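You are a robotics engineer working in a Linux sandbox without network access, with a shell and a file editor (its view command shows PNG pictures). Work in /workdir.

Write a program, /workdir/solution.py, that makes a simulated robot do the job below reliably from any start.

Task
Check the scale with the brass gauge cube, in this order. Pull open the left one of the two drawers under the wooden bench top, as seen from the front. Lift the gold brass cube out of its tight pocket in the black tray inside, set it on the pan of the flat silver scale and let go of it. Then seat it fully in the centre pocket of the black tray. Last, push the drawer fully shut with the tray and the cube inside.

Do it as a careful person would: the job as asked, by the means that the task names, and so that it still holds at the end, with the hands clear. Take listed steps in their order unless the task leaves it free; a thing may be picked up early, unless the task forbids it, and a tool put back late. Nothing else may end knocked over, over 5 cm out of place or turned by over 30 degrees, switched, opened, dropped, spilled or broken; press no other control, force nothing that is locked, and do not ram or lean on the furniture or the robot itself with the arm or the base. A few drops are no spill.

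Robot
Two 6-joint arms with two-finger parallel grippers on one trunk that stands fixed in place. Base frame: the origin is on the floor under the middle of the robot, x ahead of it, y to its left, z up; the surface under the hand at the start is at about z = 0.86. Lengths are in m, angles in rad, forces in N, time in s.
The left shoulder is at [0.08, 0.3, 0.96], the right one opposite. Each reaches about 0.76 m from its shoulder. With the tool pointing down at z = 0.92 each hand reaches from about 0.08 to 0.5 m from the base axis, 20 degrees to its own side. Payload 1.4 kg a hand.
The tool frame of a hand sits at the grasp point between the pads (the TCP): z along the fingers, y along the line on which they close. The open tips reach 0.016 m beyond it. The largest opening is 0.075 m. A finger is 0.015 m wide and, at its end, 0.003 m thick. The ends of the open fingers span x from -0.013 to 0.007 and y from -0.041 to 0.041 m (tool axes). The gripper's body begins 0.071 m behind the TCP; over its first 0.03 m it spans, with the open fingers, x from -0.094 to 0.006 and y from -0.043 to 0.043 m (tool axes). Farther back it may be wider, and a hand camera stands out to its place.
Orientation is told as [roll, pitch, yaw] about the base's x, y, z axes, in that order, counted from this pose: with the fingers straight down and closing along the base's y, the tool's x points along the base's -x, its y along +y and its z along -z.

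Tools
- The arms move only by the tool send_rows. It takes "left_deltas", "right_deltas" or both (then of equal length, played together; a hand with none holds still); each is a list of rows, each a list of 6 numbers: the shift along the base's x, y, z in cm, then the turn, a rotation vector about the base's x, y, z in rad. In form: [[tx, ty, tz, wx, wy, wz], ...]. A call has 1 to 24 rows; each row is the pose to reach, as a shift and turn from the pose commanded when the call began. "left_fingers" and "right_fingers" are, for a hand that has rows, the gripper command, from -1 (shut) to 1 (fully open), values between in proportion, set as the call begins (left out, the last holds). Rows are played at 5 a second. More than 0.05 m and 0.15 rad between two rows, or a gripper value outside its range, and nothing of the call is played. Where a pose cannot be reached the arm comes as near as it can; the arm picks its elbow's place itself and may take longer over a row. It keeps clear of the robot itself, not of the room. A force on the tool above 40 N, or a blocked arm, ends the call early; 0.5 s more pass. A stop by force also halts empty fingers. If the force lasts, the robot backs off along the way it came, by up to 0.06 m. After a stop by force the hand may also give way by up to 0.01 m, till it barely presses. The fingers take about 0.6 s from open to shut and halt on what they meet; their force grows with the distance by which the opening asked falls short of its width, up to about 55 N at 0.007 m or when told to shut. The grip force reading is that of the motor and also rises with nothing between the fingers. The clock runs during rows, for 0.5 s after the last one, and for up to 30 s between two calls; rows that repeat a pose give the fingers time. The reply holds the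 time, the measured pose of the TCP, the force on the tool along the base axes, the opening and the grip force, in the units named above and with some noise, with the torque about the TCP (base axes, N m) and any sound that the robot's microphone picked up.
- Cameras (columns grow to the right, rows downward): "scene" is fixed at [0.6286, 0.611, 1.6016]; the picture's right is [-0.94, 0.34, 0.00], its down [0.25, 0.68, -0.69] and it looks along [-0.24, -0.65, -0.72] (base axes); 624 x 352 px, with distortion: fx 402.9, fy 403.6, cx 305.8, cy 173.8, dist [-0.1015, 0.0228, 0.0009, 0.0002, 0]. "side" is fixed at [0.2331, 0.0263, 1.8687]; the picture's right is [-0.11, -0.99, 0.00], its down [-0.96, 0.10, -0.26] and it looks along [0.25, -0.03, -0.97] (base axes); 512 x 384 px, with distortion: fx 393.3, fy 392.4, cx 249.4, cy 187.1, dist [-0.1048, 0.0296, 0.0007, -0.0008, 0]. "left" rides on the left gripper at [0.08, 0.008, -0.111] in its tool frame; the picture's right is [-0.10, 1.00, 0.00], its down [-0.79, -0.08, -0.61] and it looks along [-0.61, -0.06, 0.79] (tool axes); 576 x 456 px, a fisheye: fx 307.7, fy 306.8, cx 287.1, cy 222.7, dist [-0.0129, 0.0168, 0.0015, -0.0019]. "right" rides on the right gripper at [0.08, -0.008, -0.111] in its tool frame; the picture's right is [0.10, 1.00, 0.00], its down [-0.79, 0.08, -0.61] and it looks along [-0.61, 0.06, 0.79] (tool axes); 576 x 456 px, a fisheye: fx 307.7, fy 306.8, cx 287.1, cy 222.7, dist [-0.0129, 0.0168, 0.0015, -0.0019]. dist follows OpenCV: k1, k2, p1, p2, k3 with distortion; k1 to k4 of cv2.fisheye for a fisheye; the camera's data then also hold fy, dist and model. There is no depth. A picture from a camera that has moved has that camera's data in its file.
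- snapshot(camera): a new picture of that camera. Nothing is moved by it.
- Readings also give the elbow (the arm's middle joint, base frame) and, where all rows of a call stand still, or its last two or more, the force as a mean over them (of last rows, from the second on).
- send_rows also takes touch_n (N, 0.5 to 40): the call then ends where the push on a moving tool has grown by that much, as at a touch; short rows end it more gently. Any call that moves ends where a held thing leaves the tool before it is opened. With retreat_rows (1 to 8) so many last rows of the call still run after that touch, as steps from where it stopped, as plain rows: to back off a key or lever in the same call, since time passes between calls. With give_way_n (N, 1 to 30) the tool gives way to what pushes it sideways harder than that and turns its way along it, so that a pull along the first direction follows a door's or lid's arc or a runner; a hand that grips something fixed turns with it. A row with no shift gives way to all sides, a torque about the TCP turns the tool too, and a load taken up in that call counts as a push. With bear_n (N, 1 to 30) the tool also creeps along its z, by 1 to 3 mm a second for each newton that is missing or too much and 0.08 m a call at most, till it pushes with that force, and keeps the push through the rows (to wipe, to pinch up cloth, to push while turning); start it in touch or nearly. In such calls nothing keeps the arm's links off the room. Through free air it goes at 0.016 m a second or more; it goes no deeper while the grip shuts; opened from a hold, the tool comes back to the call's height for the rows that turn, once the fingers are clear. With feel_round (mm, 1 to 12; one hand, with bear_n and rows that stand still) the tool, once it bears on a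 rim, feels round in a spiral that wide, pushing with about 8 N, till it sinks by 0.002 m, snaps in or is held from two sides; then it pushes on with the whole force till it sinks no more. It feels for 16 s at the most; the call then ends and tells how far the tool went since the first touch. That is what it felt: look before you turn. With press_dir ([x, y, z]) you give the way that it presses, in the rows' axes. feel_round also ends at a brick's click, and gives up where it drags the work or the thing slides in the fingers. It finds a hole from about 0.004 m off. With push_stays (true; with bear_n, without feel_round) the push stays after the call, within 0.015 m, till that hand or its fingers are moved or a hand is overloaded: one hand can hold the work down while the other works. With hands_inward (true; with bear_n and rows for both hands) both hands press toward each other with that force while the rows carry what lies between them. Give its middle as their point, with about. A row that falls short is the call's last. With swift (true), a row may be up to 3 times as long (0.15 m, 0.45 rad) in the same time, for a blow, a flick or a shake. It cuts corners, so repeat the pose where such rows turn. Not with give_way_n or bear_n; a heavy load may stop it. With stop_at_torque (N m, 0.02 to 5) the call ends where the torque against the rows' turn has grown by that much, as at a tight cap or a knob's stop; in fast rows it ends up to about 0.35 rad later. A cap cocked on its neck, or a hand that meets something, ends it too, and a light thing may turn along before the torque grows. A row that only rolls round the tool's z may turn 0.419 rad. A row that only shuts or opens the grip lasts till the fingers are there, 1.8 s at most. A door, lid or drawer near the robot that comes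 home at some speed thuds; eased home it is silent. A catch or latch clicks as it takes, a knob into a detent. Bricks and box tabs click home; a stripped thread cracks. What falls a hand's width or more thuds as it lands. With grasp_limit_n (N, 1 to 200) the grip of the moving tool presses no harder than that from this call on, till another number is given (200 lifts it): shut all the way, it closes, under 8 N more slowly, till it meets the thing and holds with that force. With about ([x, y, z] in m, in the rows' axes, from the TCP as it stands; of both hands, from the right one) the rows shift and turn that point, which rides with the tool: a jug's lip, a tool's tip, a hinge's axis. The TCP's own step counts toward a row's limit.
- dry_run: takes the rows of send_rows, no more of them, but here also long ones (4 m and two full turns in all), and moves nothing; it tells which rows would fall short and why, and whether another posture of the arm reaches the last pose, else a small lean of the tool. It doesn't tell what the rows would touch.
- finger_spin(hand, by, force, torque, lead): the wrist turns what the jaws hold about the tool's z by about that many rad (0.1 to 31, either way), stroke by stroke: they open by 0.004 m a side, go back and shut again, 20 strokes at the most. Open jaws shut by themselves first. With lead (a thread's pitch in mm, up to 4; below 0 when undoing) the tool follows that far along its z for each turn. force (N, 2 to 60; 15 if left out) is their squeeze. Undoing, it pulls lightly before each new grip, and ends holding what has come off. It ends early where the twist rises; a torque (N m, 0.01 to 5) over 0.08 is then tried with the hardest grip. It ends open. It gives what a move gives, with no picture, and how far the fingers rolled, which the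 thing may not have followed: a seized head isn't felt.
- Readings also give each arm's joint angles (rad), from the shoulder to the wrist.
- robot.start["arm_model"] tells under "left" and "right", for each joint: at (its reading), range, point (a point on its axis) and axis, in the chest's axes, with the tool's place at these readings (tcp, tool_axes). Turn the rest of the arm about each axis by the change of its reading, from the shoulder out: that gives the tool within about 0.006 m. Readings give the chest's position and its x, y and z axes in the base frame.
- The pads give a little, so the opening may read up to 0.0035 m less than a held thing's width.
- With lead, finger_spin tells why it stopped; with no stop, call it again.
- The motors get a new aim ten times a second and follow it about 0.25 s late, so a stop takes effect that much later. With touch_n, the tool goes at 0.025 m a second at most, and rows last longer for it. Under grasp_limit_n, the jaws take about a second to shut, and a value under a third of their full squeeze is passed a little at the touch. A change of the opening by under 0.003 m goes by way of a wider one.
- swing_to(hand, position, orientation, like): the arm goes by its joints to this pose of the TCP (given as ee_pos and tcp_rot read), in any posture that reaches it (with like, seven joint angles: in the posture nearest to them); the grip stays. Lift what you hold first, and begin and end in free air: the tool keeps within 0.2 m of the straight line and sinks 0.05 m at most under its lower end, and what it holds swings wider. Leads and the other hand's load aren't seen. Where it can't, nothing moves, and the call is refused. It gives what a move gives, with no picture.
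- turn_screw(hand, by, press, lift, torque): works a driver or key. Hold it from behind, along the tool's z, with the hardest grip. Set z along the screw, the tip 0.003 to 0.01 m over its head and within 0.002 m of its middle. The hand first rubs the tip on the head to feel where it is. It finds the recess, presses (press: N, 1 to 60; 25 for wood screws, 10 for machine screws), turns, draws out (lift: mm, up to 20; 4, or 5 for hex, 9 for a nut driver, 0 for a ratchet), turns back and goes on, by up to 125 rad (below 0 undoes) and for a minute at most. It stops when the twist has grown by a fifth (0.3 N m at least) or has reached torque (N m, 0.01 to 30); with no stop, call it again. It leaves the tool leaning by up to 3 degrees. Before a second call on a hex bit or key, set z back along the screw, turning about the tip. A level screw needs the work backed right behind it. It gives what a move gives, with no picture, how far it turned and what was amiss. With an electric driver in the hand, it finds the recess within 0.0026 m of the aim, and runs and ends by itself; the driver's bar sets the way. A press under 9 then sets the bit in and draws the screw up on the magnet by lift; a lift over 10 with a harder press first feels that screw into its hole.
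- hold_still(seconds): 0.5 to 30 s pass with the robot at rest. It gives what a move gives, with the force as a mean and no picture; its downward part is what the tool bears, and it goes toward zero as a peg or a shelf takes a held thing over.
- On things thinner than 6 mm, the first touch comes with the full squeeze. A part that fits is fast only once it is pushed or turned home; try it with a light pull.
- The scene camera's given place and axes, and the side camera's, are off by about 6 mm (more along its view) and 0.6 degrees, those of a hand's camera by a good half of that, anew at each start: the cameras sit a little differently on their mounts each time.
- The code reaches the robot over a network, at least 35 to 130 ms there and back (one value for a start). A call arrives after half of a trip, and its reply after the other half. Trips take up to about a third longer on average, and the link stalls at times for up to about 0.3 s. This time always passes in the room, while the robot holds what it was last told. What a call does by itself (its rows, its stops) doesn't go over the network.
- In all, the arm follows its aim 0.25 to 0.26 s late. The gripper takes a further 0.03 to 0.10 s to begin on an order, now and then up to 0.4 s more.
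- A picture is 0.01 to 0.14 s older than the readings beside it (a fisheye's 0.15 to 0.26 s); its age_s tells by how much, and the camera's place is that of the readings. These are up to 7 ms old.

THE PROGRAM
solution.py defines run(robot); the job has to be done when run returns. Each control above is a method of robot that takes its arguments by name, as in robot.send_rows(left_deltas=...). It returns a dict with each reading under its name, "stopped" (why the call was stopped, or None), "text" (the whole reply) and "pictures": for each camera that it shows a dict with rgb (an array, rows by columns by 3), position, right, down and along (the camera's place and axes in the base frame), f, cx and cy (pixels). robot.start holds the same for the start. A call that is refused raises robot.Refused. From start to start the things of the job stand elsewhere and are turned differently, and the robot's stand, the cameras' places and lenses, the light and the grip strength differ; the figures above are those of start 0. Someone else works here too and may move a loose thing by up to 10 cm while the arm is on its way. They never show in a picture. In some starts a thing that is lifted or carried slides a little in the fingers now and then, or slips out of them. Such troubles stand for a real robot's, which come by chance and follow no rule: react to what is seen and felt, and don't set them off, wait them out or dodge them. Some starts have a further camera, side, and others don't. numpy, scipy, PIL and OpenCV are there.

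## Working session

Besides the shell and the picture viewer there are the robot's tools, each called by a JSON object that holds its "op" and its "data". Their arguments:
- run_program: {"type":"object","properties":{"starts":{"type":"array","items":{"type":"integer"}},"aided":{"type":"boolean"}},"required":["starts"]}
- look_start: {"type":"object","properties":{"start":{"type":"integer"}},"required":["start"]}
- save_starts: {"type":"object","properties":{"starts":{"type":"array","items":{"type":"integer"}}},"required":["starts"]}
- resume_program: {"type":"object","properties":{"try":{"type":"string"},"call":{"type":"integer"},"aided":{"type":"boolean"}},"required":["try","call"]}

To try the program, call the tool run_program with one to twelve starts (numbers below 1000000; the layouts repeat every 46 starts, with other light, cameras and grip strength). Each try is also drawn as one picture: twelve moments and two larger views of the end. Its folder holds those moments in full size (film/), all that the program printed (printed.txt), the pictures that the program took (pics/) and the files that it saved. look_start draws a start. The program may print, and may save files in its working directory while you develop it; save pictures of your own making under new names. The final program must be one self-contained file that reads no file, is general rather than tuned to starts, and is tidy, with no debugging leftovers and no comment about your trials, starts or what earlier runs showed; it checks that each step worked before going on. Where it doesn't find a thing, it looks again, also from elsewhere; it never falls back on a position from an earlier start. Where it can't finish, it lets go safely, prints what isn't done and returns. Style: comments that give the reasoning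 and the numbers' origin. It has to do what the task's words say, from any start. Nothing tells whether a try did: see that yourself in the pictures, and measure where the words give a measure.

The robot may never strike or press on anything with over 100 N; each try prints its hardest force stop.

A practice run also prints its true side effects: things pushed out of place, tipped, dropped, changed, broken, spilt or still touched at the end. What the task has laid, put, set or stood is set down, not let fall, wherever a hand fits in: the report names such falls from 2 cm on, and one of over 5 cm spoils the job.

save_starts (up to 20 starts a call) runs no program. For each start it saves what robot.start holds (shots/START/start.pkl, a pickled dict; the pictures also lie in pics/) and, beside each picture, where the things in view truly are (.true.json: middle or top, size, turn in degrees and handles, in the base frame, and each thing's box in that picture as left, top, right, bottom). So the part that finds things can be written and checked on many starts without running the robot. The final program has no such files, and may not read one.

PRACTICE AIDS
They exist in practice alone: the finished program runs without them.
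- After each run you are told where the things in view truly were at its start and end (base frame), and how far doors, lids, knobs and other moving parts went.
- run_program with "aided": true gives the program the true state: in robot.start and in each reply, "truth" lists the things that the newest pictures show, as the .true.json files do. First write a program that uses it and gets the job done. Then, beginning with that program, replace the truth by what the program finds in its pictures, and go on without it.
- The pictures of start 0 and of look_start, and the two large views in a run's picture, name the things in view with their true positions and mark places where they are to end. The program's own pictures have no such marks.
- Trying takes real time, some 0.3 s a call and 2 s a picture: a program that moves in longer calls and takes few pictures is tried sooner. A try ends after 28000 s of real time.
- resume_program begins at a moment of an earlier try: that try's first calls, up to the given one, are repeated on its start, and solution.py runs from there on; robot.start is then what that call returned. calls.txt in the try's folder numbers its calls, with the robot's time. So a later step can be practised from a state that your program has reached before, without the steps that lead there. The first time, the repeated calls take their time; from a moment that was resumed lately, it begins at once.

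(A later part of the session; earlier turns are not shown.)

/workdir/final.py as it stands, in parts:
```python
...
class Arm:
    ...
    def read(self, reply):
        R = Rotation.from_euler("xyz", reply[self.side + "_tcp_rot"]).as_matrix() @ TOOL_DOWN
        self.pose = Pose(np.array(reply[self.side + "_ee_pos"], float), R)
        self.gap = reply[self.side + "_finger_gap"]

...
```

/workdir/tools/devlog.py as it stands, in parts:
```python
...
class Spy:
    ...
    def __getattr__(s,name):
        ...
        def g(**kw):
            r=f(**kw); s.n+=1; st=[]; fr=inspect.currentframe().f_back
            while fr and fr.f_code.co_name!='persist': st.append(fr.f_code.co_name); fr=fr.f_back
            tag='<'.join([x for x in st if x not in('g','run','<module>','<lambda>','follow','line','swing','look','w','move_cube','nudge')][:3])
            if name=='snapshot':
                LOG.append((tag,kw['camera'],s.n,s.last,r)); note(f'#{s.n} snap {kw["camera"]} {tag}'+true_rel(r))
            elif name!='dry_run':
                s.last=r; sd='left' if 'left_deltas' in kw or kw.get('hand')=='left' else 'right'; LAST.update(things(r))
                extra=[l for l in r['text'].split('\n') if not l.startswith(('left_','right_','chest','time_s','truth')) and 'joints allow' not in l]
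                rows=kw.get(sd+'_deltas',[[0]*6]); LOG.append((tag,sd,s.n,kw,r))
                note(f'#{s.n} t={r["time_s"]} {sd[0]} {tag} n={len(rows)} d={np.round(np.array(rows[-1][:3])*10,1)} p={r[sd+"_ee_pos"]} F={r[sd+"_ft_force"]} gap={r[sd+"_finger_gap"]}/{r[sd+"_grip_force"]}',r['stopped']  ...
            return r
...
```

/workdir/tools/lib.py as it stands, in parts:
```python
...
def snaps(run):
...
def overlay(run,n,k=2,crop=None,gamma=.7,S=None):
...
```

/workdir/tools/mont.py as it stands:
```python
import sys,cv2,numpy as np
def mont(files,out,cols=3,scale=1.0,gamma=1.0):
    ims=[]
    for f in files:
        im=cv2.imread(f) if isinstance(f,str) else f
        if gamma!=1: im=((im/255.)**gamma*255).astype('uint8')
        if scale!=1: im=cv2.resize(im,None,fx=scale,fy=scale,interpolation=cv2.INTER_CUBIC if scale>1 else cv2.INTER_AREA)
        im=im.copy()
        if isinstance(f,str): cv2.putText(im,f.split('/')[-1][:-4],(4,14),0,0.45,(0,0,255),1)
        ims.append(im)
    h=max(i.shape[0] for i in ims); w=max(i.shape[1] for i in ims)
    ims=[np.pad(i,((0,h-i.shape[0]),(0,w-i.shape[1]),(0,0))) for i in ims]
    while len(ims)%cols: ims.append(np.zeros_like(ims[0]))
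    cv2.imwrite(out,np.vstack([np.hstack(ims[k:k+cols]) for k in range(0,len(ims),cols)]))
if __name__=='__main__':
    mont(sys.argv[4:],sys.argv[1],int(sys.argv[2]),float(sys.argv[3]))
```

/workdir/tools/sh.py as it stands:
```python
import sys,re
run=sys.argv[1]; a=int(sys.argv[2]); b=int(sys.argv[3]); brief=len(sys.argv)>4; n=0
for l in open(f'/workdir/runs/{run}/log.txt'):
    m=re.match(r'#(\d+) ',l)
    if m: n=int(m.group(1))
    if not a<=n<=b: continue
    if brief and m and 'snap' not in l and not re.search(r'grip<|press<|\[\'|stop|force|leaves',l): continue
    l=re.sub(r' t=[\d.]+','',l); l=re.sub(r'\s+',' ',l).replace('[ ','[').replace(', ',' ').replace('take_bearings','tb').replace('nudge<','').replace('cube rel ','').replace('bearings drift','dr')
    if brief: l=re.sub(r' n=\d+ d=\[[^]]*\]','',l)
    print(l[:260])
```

{"op": "run_program", "data": {"starts": [2,3], "aided": true}}

```text
start 2: the program ran to its end; ended at 193 s after 107 calls; force stops 1, the hardest at 40 N; side effects: none; picture: runs/013_start2/film.png
truly, at the start (base frame, m): left inspection bench drawer middle [0.78, -0.308, 0.737], slid to 0.0 (shut 0.0, open 0.445); parts scale pan top [0.614, -0.402, 0.878], turned -135.0 degrees; parts scale tare button middle [0.501, -0.367, 0.879], slid to -0.0 (shut 0.0, open 0.002); parts scale middle [0.601, -0.389, 0.869], turned -135.0 degrees; hand brush middle [0.247, -0.644, 0.899], turned -132.0 degrees
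truly, at the end (base frame, m): left inspection bench drawer middle [0.78, -0.308, 0.737], slid to -0.0 (shut 0.0, open 0.445); brass cube middle [0.749, -0.487, 0.727], turned -135.0 degrees; parts scale pan top [0.614, -0.402, 0.878], turned -135.0 degrees; hand brush middle [0.247, -0.644, 0.899], turned -132.0 degrees; parts scale tare button middle [0.501, -0.367, 0.879], slid to -0.0 (shut 0.0, open 0.002); parts scale middle [0.601, -0.389, 0.869], turned -135.0 degrees
truly, parts that move: left inspection bench drawer slides from 0 (shut) to 445 (open) mm: 0 at the start, 0 to 379.9 on the way, -0 at the end; parts scale tare button slides from 0 (shut) to 2 (open) mm: -0 at the start, -0 to -0 on the way, -0 at the end; press ram slides from 0 (shut) to 38 (open) mm: -0 at the start, -0 to -0 on the way, -0 at the end; press lever turns from 0 (shut) to 90 (open) degrees: -0 at the start, -0 to -0 on the way, -0 at the end
#105 Done: shut the drawer.

start 3: the program ran to its end; ended at 533 s after 227 calls; force stops 2, the hardest at 46 N; side effects: none; picture: runs/013_start3/film.png
truly, at the start (base frame, m): left inspection bench drawer middle [0.819, -0.016, 0.737], slid to 0.0 (shut 0.0, open 0.445); parts scale pan top [0.768, -0.2, 0.878], turned -90.0 degrees; blue cube tray middle [0.74, 0.05, 0.865], turned -90.0 degrees
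truly, at the end (base frame, m): left inspection bench drawer middle [0.644, -0.016, 0.737], slid to 0.1756 (shut 0.0, open 0.445); brass cube middle [0.657, 0.183, 0.719], turned -114.0 degrees; parts scale pan top [0.768, -0.2, 0.878], turned -90.0 degrees; black sample tray middle centre pocket top [0.617, -0.055, 0.715], turned -91.0 degrees
truly, parts that move: left inspection bench drawer slides from 0 (shut) to 445 (open) mm: 0 at the start, 0 to 349.1 on the way, 175.6 at the end; parts scale tare button slides from 0 (shut) to 2 (open) mm: -0 at the start, -0 to -0 on the way, -0 at the end; press ram slides from 0 (shut) to 38 (open) mm: -0 at the start, -0 to -0 on the way, -0 at the end; press lever turns from 0 (shut) to 90 (open) degrees: -0 at the start, -0 to -0 on the way, -0 at the end
#39 Setback: the scale has been moved.
#87 Setback: the tray has been moved.
#99 Setback: the cube is not where it was.
#111 Setback: the fingers missed the drawer's rim.
#122 Setback: the fingers missed the drawer's rim.
#133 Setback: the fingers missed the drawer's rim.
#144 Setback: the fingers missed the drawer's rim.
#155 Setback: the fingers missed the drawer's rim.
#166 Setback: the fingers missed the drawer's rim.
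#177 Setback: the fingers missed the drawer's rim.
#186 Setback: the fingers missed the drawer's rim.
#196 Setback: the fingers missed the drawer's rim.
#203 Setback: the fingers missed the drawer's rim.
#210 Setback: the fingers missed the drawer's rim.
#217 Setback: the fingers missed the drawer's rim.
#226 Setback: the fingers missed the drawer's rim.
#226 Not done, since the fingers missed the drawer's rim: seat the cube in the centre pocket; shut the drawer.
```

```bash
cd /workdir && python3 tools/sh.py 013_start2 0 200 b
```

```text
#1 snap scene open_drawer 
#3 snap left survey_bench<open_drawer 
#6 snap left sight_handle<face_handle<open_drawer 
 handle shift [25.6 13.4 -2.8] at [656.3 -174.6 -2.8] yaw -45.0 
#9 snap left sight_handle<open_drawer 
 handle shift [1.7 -0. 1.5] at [657.4 -175.8 -1.3] yaw -45.0 
#14 l grip<open_drawer p=[0.6497 -0.1705 0.7613] F=[-6.9 6.1 2.6] gap=0.0116/18.5 
#15 l open_drawer p=[0.3794 0.1062 0.7651] F=[-1.8 0.4 1.8] gap=0.0117/19.4 stopped in row 24 (left hand): the force on the tool passed its limit at 40 N (the readings are from after the stop); the commanded pose is now the measured one ['stops so far: 1 the h
#16 l grip<open_drawer p=[0.379 0.1069 0.7646] F=[-0.3 0.1 -0.4] gap=0.0347/0.1 ['stops so far: 1 the hardest at 40 N'] 
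#17 l open_drawer p=[0.3688 0.1302 0.8061] F=[2.2 -2.9 -2.5] gap=0.0347/0.0 ['stops so far: 1 the hardest at 40 N'] 
PRINT Done: open the left drawer. 
#18 l travel<survey<find_missing p=[0.4045 -0.0365 0.9451] F=[-7.0 7.9 -3.7] gap=0.0748/0.1 ['stops so far: 1 the hardest at 40 N'] 
#19 snap left survey<find_missing TRUE [-42.4 -42.4 12. ] yaw 0.0 tilt 0 
 spot [-41.5 -42.5 12. ] yaw -0.1 lean [-0.3 0.2] 
 survey opening 0.377 true 0.3797 tray (array([-79.4 -148.1]) 1) scale [151.5 -203.8] 
 grip cost 5.4 right heading 1 tilt 28 opening 0.377 
 grip cost 5.4 right heading 1 tilt 28 opening 0.377 
#20 l travel<park<pick p=[0.242 0.4438 1.1014] F=[3.3 0.2 2.9] gap=0.0748/0.1 ['stops so far: 1 the hardest at 40 N'] 
#21 r travel<pick p=[0.3966 -0.1815 0.8526] F=[0.6 -0.8 2.2] gap=0.0462/0.0 ['stops so far: 1 the hardest at 40 N'] 
#22 snap right tb<pick TRUE [-42.4 -42.4 12. ] yaw 0.0 tilt 0 
 dr [1. -10.2 -2.8] lean [1.8 0. 0.1] 
 spot [-41.6 -42. 12.6] yaw 1.0 lean [-0.7 0.2] 
#23 r settle<pick p=[0.404 -0.2058 0.7937] F=[-0.6 0.3 1.8] gap=0.0462/0.2 ['stops so far: 1 the hardest at 40 N'] 
#24 snap right tb<pick TRUE [-42.4 -42.4 12. ] yaw 0.0 tilt 0 
 dr [1.5 -4. 0.9] lean [1.6 0. -0.1] 
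 spot [-42. -42. 12.7] yaw 0.4 lean [-0.5 0. ] 
#25 r settle<pick p=[0.4097 -0.2137 0.763] F=[-1.7 0.3 1.5] gap=0.0462/0.0 ['stops so far: 1 the hardest at 40 N'] 
#26 snap right tb<pick TRUE [-42.4 -42.4 12. ] yaw 0.0 tilt 0 
 dr [1.5 -0.9 0.1] lean [1.6 -0.2 0.2] 
 spot [-41.8 -42.3 12.9] yaw 0.0 lean [-0.8 0.1] 
#27 r settle<pick p=[0.4157 -0.2183 0.7367] F=[-4.0 -1.5 2.7] gap=0.0462/0.0 ['stops so far: 1 the hardest at 40 N'] 
#28 r settle<pick p=[0.4199 -0.2173 0.7387] F=[1.1 1.2 -0.2] gap=0.0462/0.1 ['stops so far: 1 the hardest at 40 N'] 
#29 snap right tb<pick TRUE [-42.4 -42.4 12. ] yaw 0.0 tilt 0 
 dr [-0.8 -0.9 1. ] lean [1.1 0.2 -0.6] 
 spot [-41.1 -42.4 12.8] yaw -0.0 lean [0.1 0. ] 
#30 r grip<pick p=[0.4196 -0.2173 0.7385] F=[-0.7 0.9 1.4] gap=0.0248/36.5 ['stops so far: 1 the hardest at 40 N'] 
#31 r pick p=[0.4135 -0.2196 0.7553] F=[-2.3 -0.8 -3.4] gap=0.0248/36.5 ['stops so far: 1 the hardest at 40 N'] 
#32 r withdraw<pick p=[0.4062 -0.2127 0.7967] F=[0.3 -0.6 -4.0] gap=0.0248/37.1 ['stops so far: 1 the hardest at 40 N'] 
#33 snap right pick TRUE [-53.7 -48.1 70. ] yaw 1.0 tilt 1 
 in hand [1.6 -1.7 12.7] tilt 27.9 change [0.8 0.9 0.4] [0. -0. -0.] 
#34 r travel<set_down p=[0.5649 -0.4209 1.0049] F=[-6.7 1.8 -3.3] gap=0.0248/36.8 ['stops so far: 1 the hardest at 40 N'] 
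#35 snap right tb<set_down TRUE [-23.3 -48.8 113. ] yaw 43.0 tilt 2 
 dr [4.6 33.5 3.1] lean [-0.6 -0.4 0.6] held [-21.4 -50.2 113.3] yaw 43.8 lean [-1.7 -2.7] 
#36 r settle<set_down p=[0.5838 -0.3847 0.9492] F=[-1.6 -0.1 -0.1] gap=0.0248/36.3 ['stops so far: 1 the hardest at 40 N'] 
#37 snap right tb<steer<set_down TRUE [-36.1 -9.2 57. ] yaw -45.0 tilt 2 
 dr [-0.9 -0.9 0.5] lean [-0.2 -0.7 0.6] held [-34. -8.8 57.4] yaw -44.6 lean [-2. -1.6] 
#38 r hover<steer<set_down p=[0.5962 -0.3879 0.932] F=[-0.7 0.5 0.4] gap=0.0248/36.5 ['stops so far: 1 the hardest at 40 N'] 
#39 r hover<steer<set_down p=[0.5997 -0.388 0.9269] F=[-7.5 0.7 -3.7] gap=0.0248/36.3 ['stops so far: 1 the hardest at 40 N'] 
#40 snap right tb<steer<set_down TRUE [-22.6 0. 35. ] yaw -45.0 tilt 3 
 dr [-0.8 -1.8 -0.1] lean [-0.1 -0.7 0.5] held [-20.6 1.4 35.3] yaw -44.8 lean [-3.3 -2.5] 
#41 r hover<steer<set_down p=[0.5986 -0.3885 0.9129] F=[3.1 -0.9 0.0] gap=0.0248/36.7 ['stops so far: 1 the hardest at 40 N'] 
#42 r hover<steer<set_down p=[0.5992 -0.3893 0.9135] F=[6.5 -1.2 0.6] gap=0.0248/36.7 ['stops so far: 1 the hardest at 40 N'] 
#43 r press<set_down p=[0.6028 -0.3902 0.9055] F=[3.4 -0.2 2.2] gap=0.0248/36.9 ['stops so far: 1 the hardest at 40 N'] 
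#44 r press<set_down p=[0.6043 -0.3903 0.9053] F=[6.2 -0.1 4.4] gap=0.0248/37.0 ['stops so far: 1 the hardest at 40 N'] 
#45 r grip<set_down p=[0.6042 -0.3896 0.9057] F=[0.0 0.3 -1.0] gap=0.0455/0.0 ['stops so far: 1 the hardest at 40 N'] 
#46 r withdraw<set_down p=[0.5943 -0.3886 0.9143] F=[0.2 0.1 -2.7] gap=0.0455/0.1 ['stops so far: 1 the hardest at 40 N'] 
#47 r withdraw<set_down p=[0.5758 -0.3898 0.9846] F=[0.4 0.6 -1.9] gap=0.0455/0.1 ['stops so far: 1 the hardest at 40 N'] 
#48 snap right tb<set_down TRUE [-18.4 2.8 12. ] yaw -45.0 tilt 0 
 dr [0.9 -0.1 0.9] lean [-0.2 -0.3 0.8] 
 spot [-17.8 2.9 12.6] yaw 44.9 lean [-0.8 -0.9] 
PRINT Done: set the cube on the scale. 
 grip cost 4.4 right heading 45 tilt 36 opening 0.377 
 grip cost 4.4 right heading 45 tilt 36 opening 0.377 
#49 r travel<pick p=[0.5713 -0.3901 0.9998] F=[-0.2 0.6 -1.0] gap=0.0455/0.0 ['stops so far: 1 the hardest at 40 N'] 
#50 snap right tb<pick TRUE [-18.4 2.8 12. ] yaw -45.0 tilt 0 
 dr [0.6 -0.1 -0.2] lean [-0.3 -0.7 0.5] 
 spot [-17.4 3.2 12.5] yaw -44.2 lean [-0.6 -0.7] 
#51 r settle<pick p=[0.5842 -0.3925 0.9738] F=[5.0 -0.6 2.2] gap=0.0455/0.1 ['stops so far: 1 the hardest at 40 N'] 
#52 r settle<pick p=[0.5861 -0.3917 0.963] F=[-3.9 0.6 -1.1] gap=0.0455/0.0 ['stops so far: 1 the hardest at 40 N'] 
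#53 snap right tb<pick TRUE [-18.4 2.8 12. ] yaw -45.0 tilt 0 
 dr [-1. 0.8 -0.2] lean [-0.3 -0.3 1. ] 
 spot [-17.7 3.3 12.5] yaw 44.1 lean [-1.6 -1.1] 
#54 r settle<pick p=[0.5961 -0.3924 0.9311] F=[-1.8 0.2 1.3] gap=0.0455/0.0 ['stops so far: 1 the hardest at 40 N'] 
#55 snap right tb<pick TRUE [-18.4 2.8 12. ] yaw -45.0 tilt 0 
 dr [-0.6 0.7 -0.6] lean [-0.2 -0.8 0.8] 
 spot [-16.8 4. 12.5] yaw 43.1 lean [-2. -1.2] 
#56 r settle<pick p=[0.6035 -0.3876 0.9059] F=[-4.4 0.5 0.0] gap=0.0455/0.2 ['stops so far: 1 the hardest at 40 N'] 
#57 snap right tb<pick TRUE [-18.4 2.8 12. ] yaw -45.0 tilt 0 
 dr [-0.7 -0.4 0.3] lean [-0.1 -1. 0.8] 
 spot [-16.7 4.4 13.1] yaw 44.2 lean [-0. 0.2] 
#58 r grip<pick p=[0.603 -0.3871 0.9026] F=[-3.6 0.3 0.7] gap=0.0246/37.4 ['stops so far: 1 the hardest at 40 N'] 
#59 r pick p=[0.5987 -0.3871 0.9167] F=[-9.4 1.4 -3.9] gap=0.0246/37.9 ['stops so far: 1 the hardest at 40 N'] 
#60 r withdraw<pick p=[0.5862 -0.3862 0.9482] F=[-0.2 -0.1 -3.9] gap=0.0246/37.3 ['stops so far: 1 the hardest at 40 N'] 
#61 snap right pick TRUE [-33.2 -6.4 57. ] yaw 43.0 tilt 3 
 in hand [-0.3 -1.7 11.4] tilt 35.3 change [0.4 0.6 0.3] [-0. -0. 0.] 
#62 r travel<set_down p=[0.4558 -0.1614 0.8519] F=[4.5 3.1 -2.0] gap=0.0245/37.2 ['stops so far: 1 the hardest at 40 N'] 
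#63 snap right tb<set_down TRUE [-275.8 56.6 -38. ] yaw 0.0 tilt 11 
 in hand [2.7 -1.7 13.3] tilt 43.5 change [3.1 0. 1.9] [-0.3 8.3 0.6] 
 dr [-4.6 -27.7 -4.3] lean [1.5 1. -0.1] held [-301.1 78.2 -38.4] yaw 1.1 lean [5.4 2.1] 
#64 r settle<set_down p=[0.4639 -0.1972 0.7946] F=[0.6 0.8 0.6] gap=0.0245/37.5 ['stops so far: 1 the hardest at 40 N'] 
#65 r settle<set_down p=[0.4623 -0.2036 0.7834] F=[-5.0 -1.6 0.3] gap=0.0245/37.5 ['stops so far: 1 the hardest at 40 N'] 
#66 snap right tb<steer<set_down TRUE [-17. 0. 58.] yaw 0.0 tilt 15 
 in hand [1.1 -1.8 12.3] tilt 31.6 change [-1.6 -0.1 -1.1] [-0. -12. -0.1] 
 dr [0.8 -3.6 1.6] lean [1.5 0.3 -0.3] held [-16.7 -0.4 58.6] yaw 0.1 lean [-11.2 0.7] 
#67 r hover<steer<set_down p=[0.4771 -0.2162 0.7603] F=[-7.0 -0.9 2.1] gap=0.0245/37.4 ['stops so far: 1 the hardest at 40 N'] 
#68 r hover<steer<set_down p=[0.477 -0.2163 0.7602] F=[-0.3 0.3 -0.5] gap=0.0245/37.3 ['stops so far: 1 the hardest at 40 N'] 
#69 r hover<steer<set_down p=[0.477 -0.2164 0.7601] F=[-1.3 0.2 -0.3] gap=0.0245/37.4 ['stops so far: 1 the hardest at 40 N'] 
#70 r hover<steer<set_down p=[0.4763 -0.2165 0.7602] F=[1.4 1.4 0.0] gap=0.0245/37.1 ['stops so far: 1 the hardest at 40 N'] 
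#71 snap right tb<steer<seat TRUE [0. 0. 33.] yaw -1.0 tilt 5 
 dr [1. -0.9 0.4] lean [1.2 0.4 -0.3] held [-0.1 -0.1 33.7] yaw -0.2 lean [-0.9 -0.2] 
#72 r hover<steer<seat p=[0.4712 -0.2135 0.7522] F=[-4.4 -2.5 1.1] gap=0.0245/37.2 ['stops so far: 1 the hardest at 40 N'] 
#73 r hover<steer<seat p=[0.4689 -0.2098 0.7504] F=[-2.6 -1.3 0.4] gap=0.0245/37.0 ['stops so far: 1 the hardest at 40 N'] 
#74 r hover<steer<seat p=[0.4693 -0.2098 0.7508] F=[-3.2 -1.1 0.2] gap=0.0245/36.9 ['stops so far: 1 the hardest at 40 N'] 
#75 r hover<steer<seat p=[0.4696 -0.2098 0.7499] F=[-3.3 -2.1 0.5] gap=0.0245/37.5 ['stops so far: 1 the hardest at 40 N'] 
#76 r press<seat<set_down p=[0.4691 -0.2097 0.7425] F=[-4.4 -1.3 5.1] gap=0.0245/37.4 ['stops so far: 1 the hardest at 40 N'] 
#77 r press<seat<set_down p=[0.4694 -0.2096 0.7424] F=[-4.2 -1.5 6.0] gap=0.0245/37.0 ['stops so far: 1 the hardest at 40 N'] 
#78 snap right tb<seat<set_down TRUE [-7.8 -0.7 16. ] yaw -1.0 tilt 4 
 dr [-0.7 1.8 -0.8] lean [1.3 0.2 -0.1] held [-8. -1. 16.6] yaw -0.2 lean [0.5 0.5] 
#79 r lift<seat<set_down p=[0.47 -0.2093 0.743] F=[-1.5 -0.5 1.5] gap=0.0245/37.3 ['stops so far: 1 the hardest at 40 N'] 
#80 r lift<seat<set_down p=[0.4685 -0.2102 0.7439] F=[2.8 1.0 -4.1] gap=0.0245/37.1 ['stops so far: 1 the hardest at 40 N'] 
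#81 r lift<seat<set_down p=[0.4668 -0.2111 0.7514] F=[0.4 0.5 -3.7] gap=0.0245/37.5 ['stops so far: 1 the hardest at 40 N'] 
#82 snap right tb<steer<seat TRUE [-10.6 -3.5 24. ] yaw -1.0 tilt 3 
 dr [0.8 -0.8 1. ] lean [1.3 0. -0.2] held [-7.8 -3.9 23.5] yaw -0.2 lean [1. 1.2] 
#83 r hover<steer<seat p=[0.4729 -0.211 0.7531] F=[-0.8 -0.8 -1.9] gap=0.0245/37.3 ['stops so far: 1 the hardest at 40 N'] 
#84 r hover<steer<seat p=[0.4764 -0.2152 0.7547] F=[-1.6 -0.3 -2.3] gap=0.0245/37.1 ['stops so far: 1 the hardest at 40 N'] 
#85 r hover<steer<seat p=[0.4768 -0.215 0.7551] F=[1.8 1.5 -2.0] gap=0.0245/37.4 ['stops so far: 1 the hardest at 40 N'] 
#86 r hover<steer<seat p=[0.4776 -0.2144 0.7551] F=[1.5 1.4 -2.8] gap=0.0245/36.4 ['stops so far: 1 the hardest at 40 N'] 
#87 snap right tb<steer<seat TRUE [-0.7 2.1 28. ] yaw 0.0 tilt 4 
 dr [0.2 -0.9 0.2] lean [1.3 0.2 -0.3] held [1.6 2. 27.2] yaw -0.0 lean [-0. -0.2] 
#88 r hover<steer<seat p=[0.4781 -0.2139 0.7528] F=[1.5 -0.3 0.2] gap=0.0245/37.2 ['stops so far: 1 the hardest at 40 N'] 
#89 r hover<steer<seat p=[0.4746 -0.2158 0.7499] F=[3.9 1.1 -2.6] gap=0.0245/36.9 ['stops so far: 1 the hardest at 40 N'] 
#90 r hover<steer<seat p=[0.4745 -0.216 0.7496] F=[-1.2 -0.3 -0.7] gap=0.0245/37.3 ['stops so far: 1 the hardest at 40 N'] 
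#91 r hover<steer<seat p=[0.4746 -0.2157 0.7496] F=[-2.1 -1.2 -0.2] gap=0.0245/37.0 ['stops so far: 1 the hardest at 40 N'] 
#92 r press<seat<set_down p=[0.4767 -0.2151 0.7401] F=[-3.5 -0.4 2.3] gap=0.0245/37.1 ['stops so far: 1 the hardest at 40 N'] 
#93 r press<seat<set_down p=[0.4769 -0.215 0.7397] F=[-4.4 -0.7 6.3] gap=0.0245/36.7 ['stops so far: 1 the hardest at 40 N'] 
#94 snap right tb<seat<set_down TRUE [-0.7 2.1 13. ] yaw 0.0 tilt 5 
 dr [-0.2 -0.4 -0.9] lean [1.2 0.1 -0.3] held [1.6 1.4 12.8] yaw 0.2 lean [-0.4 -0.9] 
#95 r grip<set_down p=[0.4766 -0.2146 0.7403] F=[-0.4 0.5 0.4] gap=0.0456/0.0 ['stops so far: 1 the hardest at 40 N'] 
#96 r withdraw<set_down p=[0.4751 -0.2098 0.7561] F=[5.0 1.2 -4.3] gap=0.0456/0.1 ['stops so far: 1 the hardest at 40 N'] 
#97 r withdraw<set_down p=[0.4574 -0.1973 0.8215] F=[-1.1 -1.5 -2.8] gap=0.0456/0.1 ['stops so far: 1 the hardest at 40 N'] 
#98 snap right tb<set_down TRUE [0. 1.4 12. ] yaw 0.0 tilt 0 
 dr [-0.4 3.9 -0.2] lean [1.6 0. 0.2] 
 spot [-0.2 1.2 12.7] yaw -0.3 lean [-2.7 0.4] 
PRINT Done: seat the cube in the centre pocket. 
#99 r travel<shut_drawer p=[0.2882 0.0164 0.8558] F=[-5.2 -8.4 -0.4] gap=0.0004/38.1 ['stops so far: 1 the hardest at 40 N'] 
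#100 r shut_drawer p=[0.5187 -0.2132 0.771] F=[-5.3 1.1 2.1] gap=0.0004/38.0 ['stops so far: 1 the hardest at 40 N'] 
#101 r shut_drawer p=[0.55 -0.2446 0.7689] F=[-3.3 2.0 2.1] gap=0.0004/38.0 ['stops so far: 1 the hardest at 40 N'] 
#102 r press<shut_drawer p=[0.5633 -0.2581 0.7696] F=[-6.6 1.7 2.3] gap=0.0004/37.8 ['stops so far: 1 the hardest at 40 N'] 
#103 r press<shut_drawer p=[0.5783 -0.2752 0.7736] F=[-10.4 2.2 3.9] gap=0.0004/37.9 ['heard: click' 'stops so far: 1 the hardest at 40 N'] 
#104 r press<shut_drawer p=[0.5791 -0.2761 0.7732] F=[-16.0 5.3 5.2] gap=0.0004/38.6 ['stops so far: 1 the hardest at 40 N'] 
#105 r shut_drawer p=[0.5263 -0.2233 0.7647] F=[3.2 1.7 -3.3] gap=0.0004/38.4 ['stops so far: 1 the hardest at 40 N'] 
PRINT Done: shut the drawer. 
#106 r travel<park<let_go p=[0.2748 -0.4098 1.0419] F=[-1.1 1.3 -2.6] gap=0.0004/38.3 ['stops so far: 1 the hardest at 40 N'] 
#107 r travel<park<let_go p=[0.239 -0.4349 1.1074] F=[1.8 1.9 0.0] gap=0.0004/38.1 ['stops so far: 1 the hardest at 40 N'] 
```

```bash
cd /workdir && python3 tools/sh.py 013_start3 0 125 b
```

```text
#1 snap scene open_drawer 
#4 snap left survey_bench<open_drawer 
#7 snap left sight_handle<face_handle<open_drawer 
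 handle shift [-49.2 -72.1 14.7] at [562.8 -37. 14.7] yaw 0.0 
#11 snap right sight_handle<face_handle<open_drawer 
 handle shift [8.4 8.6 2.3] at [620.4 -28.4 2.3] yaw 0.0 
#14 snap right sight_handle<open_drawer 
 handle shift [4.8 -3.1 -1.5] at [625.2 -31.5 0.8] yaw 0.0 
#17 r grip<open_drawer p=[0.6288 -0.0306 0.7584] F=[-4.6 -2.7 3.0] gap=0.0116/19.8 
#21 r grip<open_drawer p=[0.263 -0.0266 0.76] F=[-1.8 -2.3 1.8] gap=0.0351/0.1 
PRINT Done: open the left drawer. 
#24 snap right survey<find_missing TRUE [-42. -42. 12.] yaw 0.0 tilt 0 
 spot [-39.7 -41.6 10.5] yaw 0.6 lean [-0.6 0. ] 
 survey opening 0.346 true 0.3491 tray (array([-178.4 -37.5]) -1) scale [188.3 -170.8] 
 grip cost 77.9 right heading 90 tilt 48 opening 0.346 
 grip cost 77.9 right heading 90 tilt 48 opening 0.346 
 grip cost 76.9 right heading 90 tilt 48 opening 0.435 
 grip cost 78.6 right heading 90 tilt 48 opening 0.296 
 grip cost 87.7 right heading 90 tilt 48 opening 0.246 
 grip cost 77.9 right heading 90 tilt 48 opening 0.346 
#26 snap right tb<pick TRUE [-42. -42. 12.] yaw 0.0 tilt 0 
 dr [-2.4 -12.7 -1.1] lean [2.4 2.1 -0.9] 
 spot [-42.2 -41.2 12.3] yaw -0.7 lean [-0.3 -1.3] 
#28 snap right tb<pick TRUE [-42. -42. 12.] yaw 0.0 tilt 0 
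 dr [1.8 -1.1 -0.1] lean [2.4 2.1 -1. ] 
 spot [-42.3 -40. 12.3] yaw -2.2 lean [-0.8 -1.9] 
#30 snap right tb<pick TRUE [-42. -42. 12.] yaw 0.0 tilt 0 
 dr [-0.8 0.9 0.1] lean [2.5 2.4 -0.3] 
 spot [-42.8 -38. 12.7] yaw 0.0 lean [-0.1 0.4] 
#33 snap right tb<pick TRUE [-42. -42. 12.] yaw 0.0 tilt 0 
 dr [0.4 -0.6 -0.8] lean [2.2 2.3 -0.1] 
 spot [-43.5 -36.3 13. ] yaw 2.4 lean [0.2 1. ] 
#34 r grip<pick p=[0.3975 -0.1004 0.7417] F=[0.8 0.1 0.3] gap=0.0249/32.3 
#37 snap right pick TRUE [-49.9 -62.9 69. ] yaw 2.0 tilt 2 
 in hand [7.8 2.1 8.3] tilt 48.2 change [5.2 0.8 -3.4] [0. -0. 0.] 
#39 snap right tb<set_down TRUE [-58. -33. 106.] yaw 0.0 tilt 10 
PRINT Setback: the scale has been moved. 
#41 snap right tb<set_down TRUE [-101. 5. 95.] yaw 1.0 tilt 4 
 dr [1.4 -0.6 -3.5] lean [2.5 0.3 -0.7] held [-104.9 2.5 96.4] yaw 0.9 lean [-1.5 2.9] 
#44 snap right tb<steer<set_down TRUE [-70. 7. 55.] yaw 0.0 tilt 3 
 in hand [12.2 1.5 2.5] tilt 48.2 change [4.3 -0.6 -5.8] [0. 0. -0.] 
 dr [-0.6 -6.4 0.2] lean [3.1 0.3 -0.7] held [-79.6 6.4 56. ] yaw -0.1 lean [-3.5 0.7] 
#48 snap right tb<steer<set_down TRUE [-42. 2. 13.] yaw 0.0 tilt 3 
 dr [0.5 -3.6 2.2] lean [3.6 -0. -0.7] held [-51.7 2.7 13.7] yaw -0.2 lean [-2.9 0.3] 
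#53 r press<set_down p=[0.7322 -0.205 0.9045] F=[9.6 1.8 1.5] gap=0.0249/31.9 
#54 r grip<set_down p=[0.7303 -0.2054 0.8982] F=[7.8 1.2 0.4] gap=0.0457/0.0 
#57 snap right tb<set_down TRUE [-34. -1. 12.] yaw 0.0 tilt 0 
 dr [-1.7 10.4 -1.5] lean [2.9 0.3 -0.3] 
 spot [-33.1 -0.9 12.6] yaw -0.3 lean [-0. -0.2] 
PRINT Done: set the cube on the scale. 
 grip cost 7.2 right heading -0 tilt 56 opening 0.346 
 grip cost 7.2 right heading -0 tilt 56 opening 0.346 
#59 snap right tb<pick TRUE [-34. -1. 12.] yaw 0.0 tilt 0 
 dr [1.1 -0. -1.6] lean [2.5 0.3 -0.4] 
 spot [-33.6 -2. 12.8] yaw -1.2 lean [0.1 -0.3] 
#62 snap right tb<pick TRUE [-34. -1. 12.] yaw 0.0 tilt 0 
 dr [0.4 -5.3 0.3] lean [2.9 0.3 -0.4] 
 spot [-34.7 -1.6 12.7] yaw -0.9 lean [-1.5 -0.1] 
#64 snap right tb<pick TRUE [-34. -1. 12.] yaw 0.0 tilt 0 
 dr [0.2 -4.1 1. ] lean [3.6 -0. -0.5] 
 spot [-36.3 -0.1 13.2] yaw -1.6 lean [0.7 -0.2] 
#66 r grip<pick p=[0.7295 -0.202 0.9038] F=[-4.1 0.5 0.6] gap=0.0246/32.4 
#69 snap right pick TRUE [-56. -2. 47.] yaw 0.0 tilt 3 
 in hand [11.7 1.5 4. ] tilt 49.0 change [5. 3. -6.9] [0.4 -7.3 -0. ] 
#71 snap right tb<set_down TRUE [7.4 207.2 87. ] yaw -20.0 tilt 20 
 in hand [4. 2.5 15.2] tilt 49.0 change [-7.7 1. 11.2] [0. 0. 0.] 
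 dr [0. 0. 0.] lean [0. 0. 0.] UNSEEN held [6.4 223.2 91.9] yaw -20.6 lean [4.5 10.2] 
#74 snap right tb<steer<set_down TRUE [19.2 218.4 51. ] yaw -21.0 tilt 18 
 dr [0. 0. 0.] lean [0. 0. 0.] UNSEEN held [17.4 234.7 55.2] yaw -21.5 lean [3.3 7.9] 
#77 snap right tb<steer<set_down TRUE [26.9 232.5 22. ] yaw -21.0 tilt 18 
 dr [0. 0. 0.] lean [0. 0. 0.] UNSEEN held [24. 251.8 26. ] yaw -21.3 lean [3. 8.3] 
#79 r press<set_down p=[0.4724 0.1788 0.7414] F=[-5.6 -6.2 3.3] gap=0.0246/32.4 
#80 r press<set_down p=[0.477 0.1833 0.7407] F=[-4.0 -5.8 4.3] gap=0.0246/32.3 
#81 r grip<set_down p=[0.4771 0.1833 0.7405] F=[-2.6 -2.6 3.4] gap=0.0456/0.0 
#84 snap right tb<set_down TRUE [35.8 238.7 4. ] yaw -23.0 tilt 0 
 dr [0. 0. 0.] lean [0. 0. 0.] UNSEEN 
 spot [32.4 254. 8.2] yaw -24.9 lean [0.2 -1.6] 
 grip cost 0.5 left heading -26 tilt 8 opening 0.346 
 grip cost 0.5 left heading -26 tilt 8 opening 0.346 
#87 snap left tb<pick TRUE [35.8 238.7 4. ] yaw -23.0 tilt 0 
PRINT Setback: the tray has been moved. 
#89 snap left survey<find_missing TRUE [35.8 238.7 4. ] yaw -23.0 tilt 0 
 spot [34.1 232.7 2.5] yaw -21.0 lean [-0.3 -0.2] 
 survey opening 0.346 true 0.3491 tray (array([-108.4 -29.3]) -1) scale [133.6 -172.7] 
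 grip cost 6.2 left heading -22 tilt 48 opening 0.346 
 grip cost 6.2 left heading -22 tilt 48 opening 0.346 
#91 snap left tb<pick TRUE [35.8 238.7 4. ] yaw -23.0 tilt 0 
 dr [-3.7 31.5 -4. ] lean [-1.1 -7.3 0.2] 
 spot [38.7 241.5 4.4] yaw -21.2 lean [-0.1 -0.4] 
#95 snap left tb<pick TRUE [34.8 238.6 4. ] yaw -23.0 tilt 0 
 dr [23.1 4.8 -7.4] lean [-0.3 -6.6 0. ] 
 spot [35.6 241.3 4.8] yaw -22.1 lean [-0.1 -0.1] 
#96 l settle<pick p=[0.512 0.173 0.8528] F=[1.0 -1.1 7.3] gap=0.0459/0.0 stopped in row 5 (left hand): the force on the tool passed its limit at 40 N (the readings are from after the stop); the commanded pose is now the measured one ['stops so far: 1 the harde
#97 snap left tb<pick TRUE [34.8 238.6 4. ] yaw -23.0 tilt 0 
 dr [-1.3 0.4 2.1] lean [-0. -7.4 0.9] 
 spot [80.9 239.6 3.9] yaw -26.3 lean [0.4 0.1] 
#98 l settle<pick p=[0.5751 0.1759 0.8715] F=[-3.9 0.7 7.4] gap=0.0459/0.1 stopped in row 11 (left hand): the force on the tool passed its limit at 46 N (the readings are from after the stop); the commanded pose is now the measured one ['stops so far: 2 the ha
#99 snap left tb<pick TRUE [34.8 238.6 4. ] yaw -23.0 tilt 0 
 dr [0. 0. 0.] lean [-0. -7.4 0.9] UNSEEN 
 spot None 
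PRINT Setback: the cube is not where it was. 
#100 l grip<get_clear p=[0.5752 0.1758 0.8715] F=[-4.6 0.8 7.2] gap=0.0459/0.0 ['stops so far: 2 the hardest at 46 N'] 
#101 l withdraw<get_clear p=[0.549 0.1821 0.8962] F=[6.2 -1.0 -3.8] gap=0.0459/0.0 ['stops so far: 2 the hardest at 46 N'] 
#102 l travel<survey<find_missing p=[0.3388 -0.0784 0.9488] F=[-5.7 10.0 -3.8] gap=0.0752/0.1 ['stops so far: 2 the hardest at 46 N'] 
#103 snap left survey<find_missing TRUE [35.8 238.7 4. ] yaw -23.0 tilt 0 
 spot [162.6 202.5 -2.7] yaw -13.5 lean [-0.1 0. ] 
 survey opening 0.346 true 0.2157 tray (array([-108.4 -29.3]) -1) scale [133.6 -172.7] 
 grip cost 1373.5 left heading -15 tilt 60 opening 0.346 
 grip cost 1373.5 left heading -15 tilt 60 opening 0.346 
 grip cost 47.1 left heading -15 tilt 48 opening 0.435 
 grip cost 2461.0 left heading -15 tilt 32 opening 0.296 
 grip cost 3605.5 left heading -15 tilt 44 opening 0.246 
#104 l travel<park<slide_drawer p=[0.2393 0.4381 1.088] F=[1.3 1.0 4.7] gap=0.0752/0.1 ['stops so far: 2 the hardest at 46 N'] 
#105 r travel<slide_drawer<make_room p=[0.4169 -0.3662 0.844] F=[0.9 -1.5 -0.2] gap=0.0746/0.1 ['stops so far: 2 the hardest at 46 N'] 
#106 r settle<slide_drawer<make_room p=[0.4137 -0.3659 0.7948] F=[-1.8 -1.3 9.5] gap=0.0747/0.0 ['stops so far: 2 the hardest at 46 N'] 
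#107 r settle<slide_drawer<make_room p=[0.4134 -0.3659 0.7937] F=[-8.2 -1.1 18.5] gap=0.0747/0.0 ['stops so far: 2 the hardest at 46 N'] 
#108 r settle<slide_drawer<make_room p=[0.411 -0.3651 0.7907] F=[-4.2 -1.4 12.1] gap=0.0747/0.0 ['stops so far: 2 the hardest at 46 N'] 
#109 r grip<slide_drawer<make_room p=[0.409 -0.3623 0.788] F=[-5.2 1.2 11.6] gap=0.0003/0.8 ['stops so far: 2 the hardest at 46 N'] 
#110 r grip<slide_drawer<make_room p=[0.4117 -0.3817 0.7897] F=[-3.8 -4.2 13.1] gap=0.0745/0.1 ['stops so far: 2 the hardest at 46 N'] 
#111 r slide_drawer<make_room<pick p=[0.4141 -0.3685 0.8191] F=[-0.8 -1.7 -1.8] gap=0.0746/0.0 ['stops so far: 2 the hardest at 46 N'] 
PRINT Setback: the fingers missed the drawer's rim. 
#112 r grip<get_clear p=[0.4151 -0.3662 0.8202] F=[0.8 -1.1 -1.6] gap=0.0461/0.0 ['stops so far: 2 the hardest at 46 N'] 
#113 r withdraw<get_clear p=[0.4142 -0.3662 0.8676] F=[-0.1 -1.1 -2.9] gap=0.0461/0.0 ['stops so far: 2 the hardest at 46 N'] 
#114 r travel<survey<find_missing p=[0.4184 -0.1033 0.9606] F=[4.5 2.1 0.6] gap=0.075/0.0 ['stops so far: 2 the hardest at 46 N'] 
#115 snap right survey<find_missing TRUE [34.8 238.6 4. ] yaw -23.0 tilt 0 
 spot [44.4 244.2 3.8] yaw -20.4 lean [-0. 0.] 
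 survey opening 0.346 true 0.2062 tray (array([-38.8 -22.4]) 1) scale [133.6 -172.7] 
 grip cost 1158.6 left heading -20 tilt 68 opening 0.346 
 grip cost 1158.6 left heading -20 tilt 68 opening 0.346 
 grip cost 4.2 left heading -20 tilt 40 opening 0.435 
 grip cost 2524.8 left heading -20 tilt 64 opening 0.296 
 grip cost 2859.0 left heading -20 tilt 28 opening 0.246 
#116 r travel<slide_drawer<make_room p=[0.4213 -0.3657 0.8495] F=[2.5 1.2 0.3] gap=0.075/0.1 ['stops so far: 2 the hardest at 46 N'] 
#117 r settle<slide_drawer<make_room p=[0.4147 -0.3621 0.787] F=[-0.4 -1.2 6.8] gap=0.0749/0.0 ['stops so far: 2 the hardest at 46 N'] 
#118 r settle<slide_drawer<make_room p=[0.4146 -0.3624 0.7867] F=[-6.1 -0.5 10.8] gap=0.0749/0.0 ['stops so far: 2 the hardest at 46 N'] 
#119 r settle<slide_drawer<make_room p=[0.4143 -0.3621 0.7875] F=[-7.3 -0.4 10.2] gap=0.0749/0.1 ['stops so far: 2 the hardest at 46 N'] 
#120 r grip<slide_drawer<make_room p=[0.4114 -0.3605 0.7866] F=[-2.4 0.8 9.5] gap=0.0/0.0 ['stops so far: 2 the hardest at 46 N'] 
#121 r grip<slide_drawer<make_room p=[0.4113 -0.375 0.7872] F=[-4.7 -4.5 9.4] gap=0.0746/0.1 ['stops so far: 2 the hardest at 46 N'] 
#122 r slide_drawer<make_room<pick p=[0.412 -0.364 0.8209] F=[-0.3 -1.0 -2.4] gap=0.0749/0.2 ['stops so far: 2 the hardest at 46 N'] 
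PRINT Setback: the fingers missed the drawer's rim. 
#123 r grip<get_clear p=[0.4113 -0.3628 0.8219] F=[-1.1 -0.4 -1.8] gap=0.0459/0.0 ['stops so far: 2 the hardest at 46 N'] 
#124 r withdraw<get_clear p=[0.4125 -0.362 0.8697] F=[0.1 -1.5 -2.5] gap=0.0459/0.1 ['stops so far: 2 the hardest at 46 N'] 
#125 r travel<survey<find_missing p=[0.4195 -0.1016 0.9627] F=[-6.4 -3.2 -3.9] gap=0.0749/0.1 ['stops so far: 2 the hardest at 46 N'] 
```

```bash
cd /workdir && sed -i "s/ and 'joints allow' not in l\]/ and 'joints allow' not in l and 'stops so far' not in l]/" tools/devlog.py && cat > tools/ov.py <<'E'
import sys
exec(open('/workdir/tools/lib.py').read())
run=sys.argv[1]; S=snaps(run); crop=int(sys.argv[2]); ns=[int(x) for x in sys.argv[3:]]
k=(1 if len(ns)>2 else 2) if not crop else max(1,round(220/crop))
ims=[overlay(run,n,k,crop or None,S=S) for n in ns]
h=max(i.shape[0] for i in ims); w=max(i.shape[1] for i in ims)
ims=[cv2.copyMakeBorder(i,0,h-i.shape[0],0,w-i.shape[1],0) for i in ims]
c=min(len(ims),3 if not crop else 4)
while len(ims)%c: ims.append(np.zeros_like(ims[0]))
cv2.imwrite('/tmp/ov.png',np.vstack([np.hstack(ims[i:i+c]) for i in range(0,len(ims),c)]))
E
python3 tools/ov.py 013_start3 0 24 33 39 48 71 87 89 91 95
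```

```text
(no output)
```

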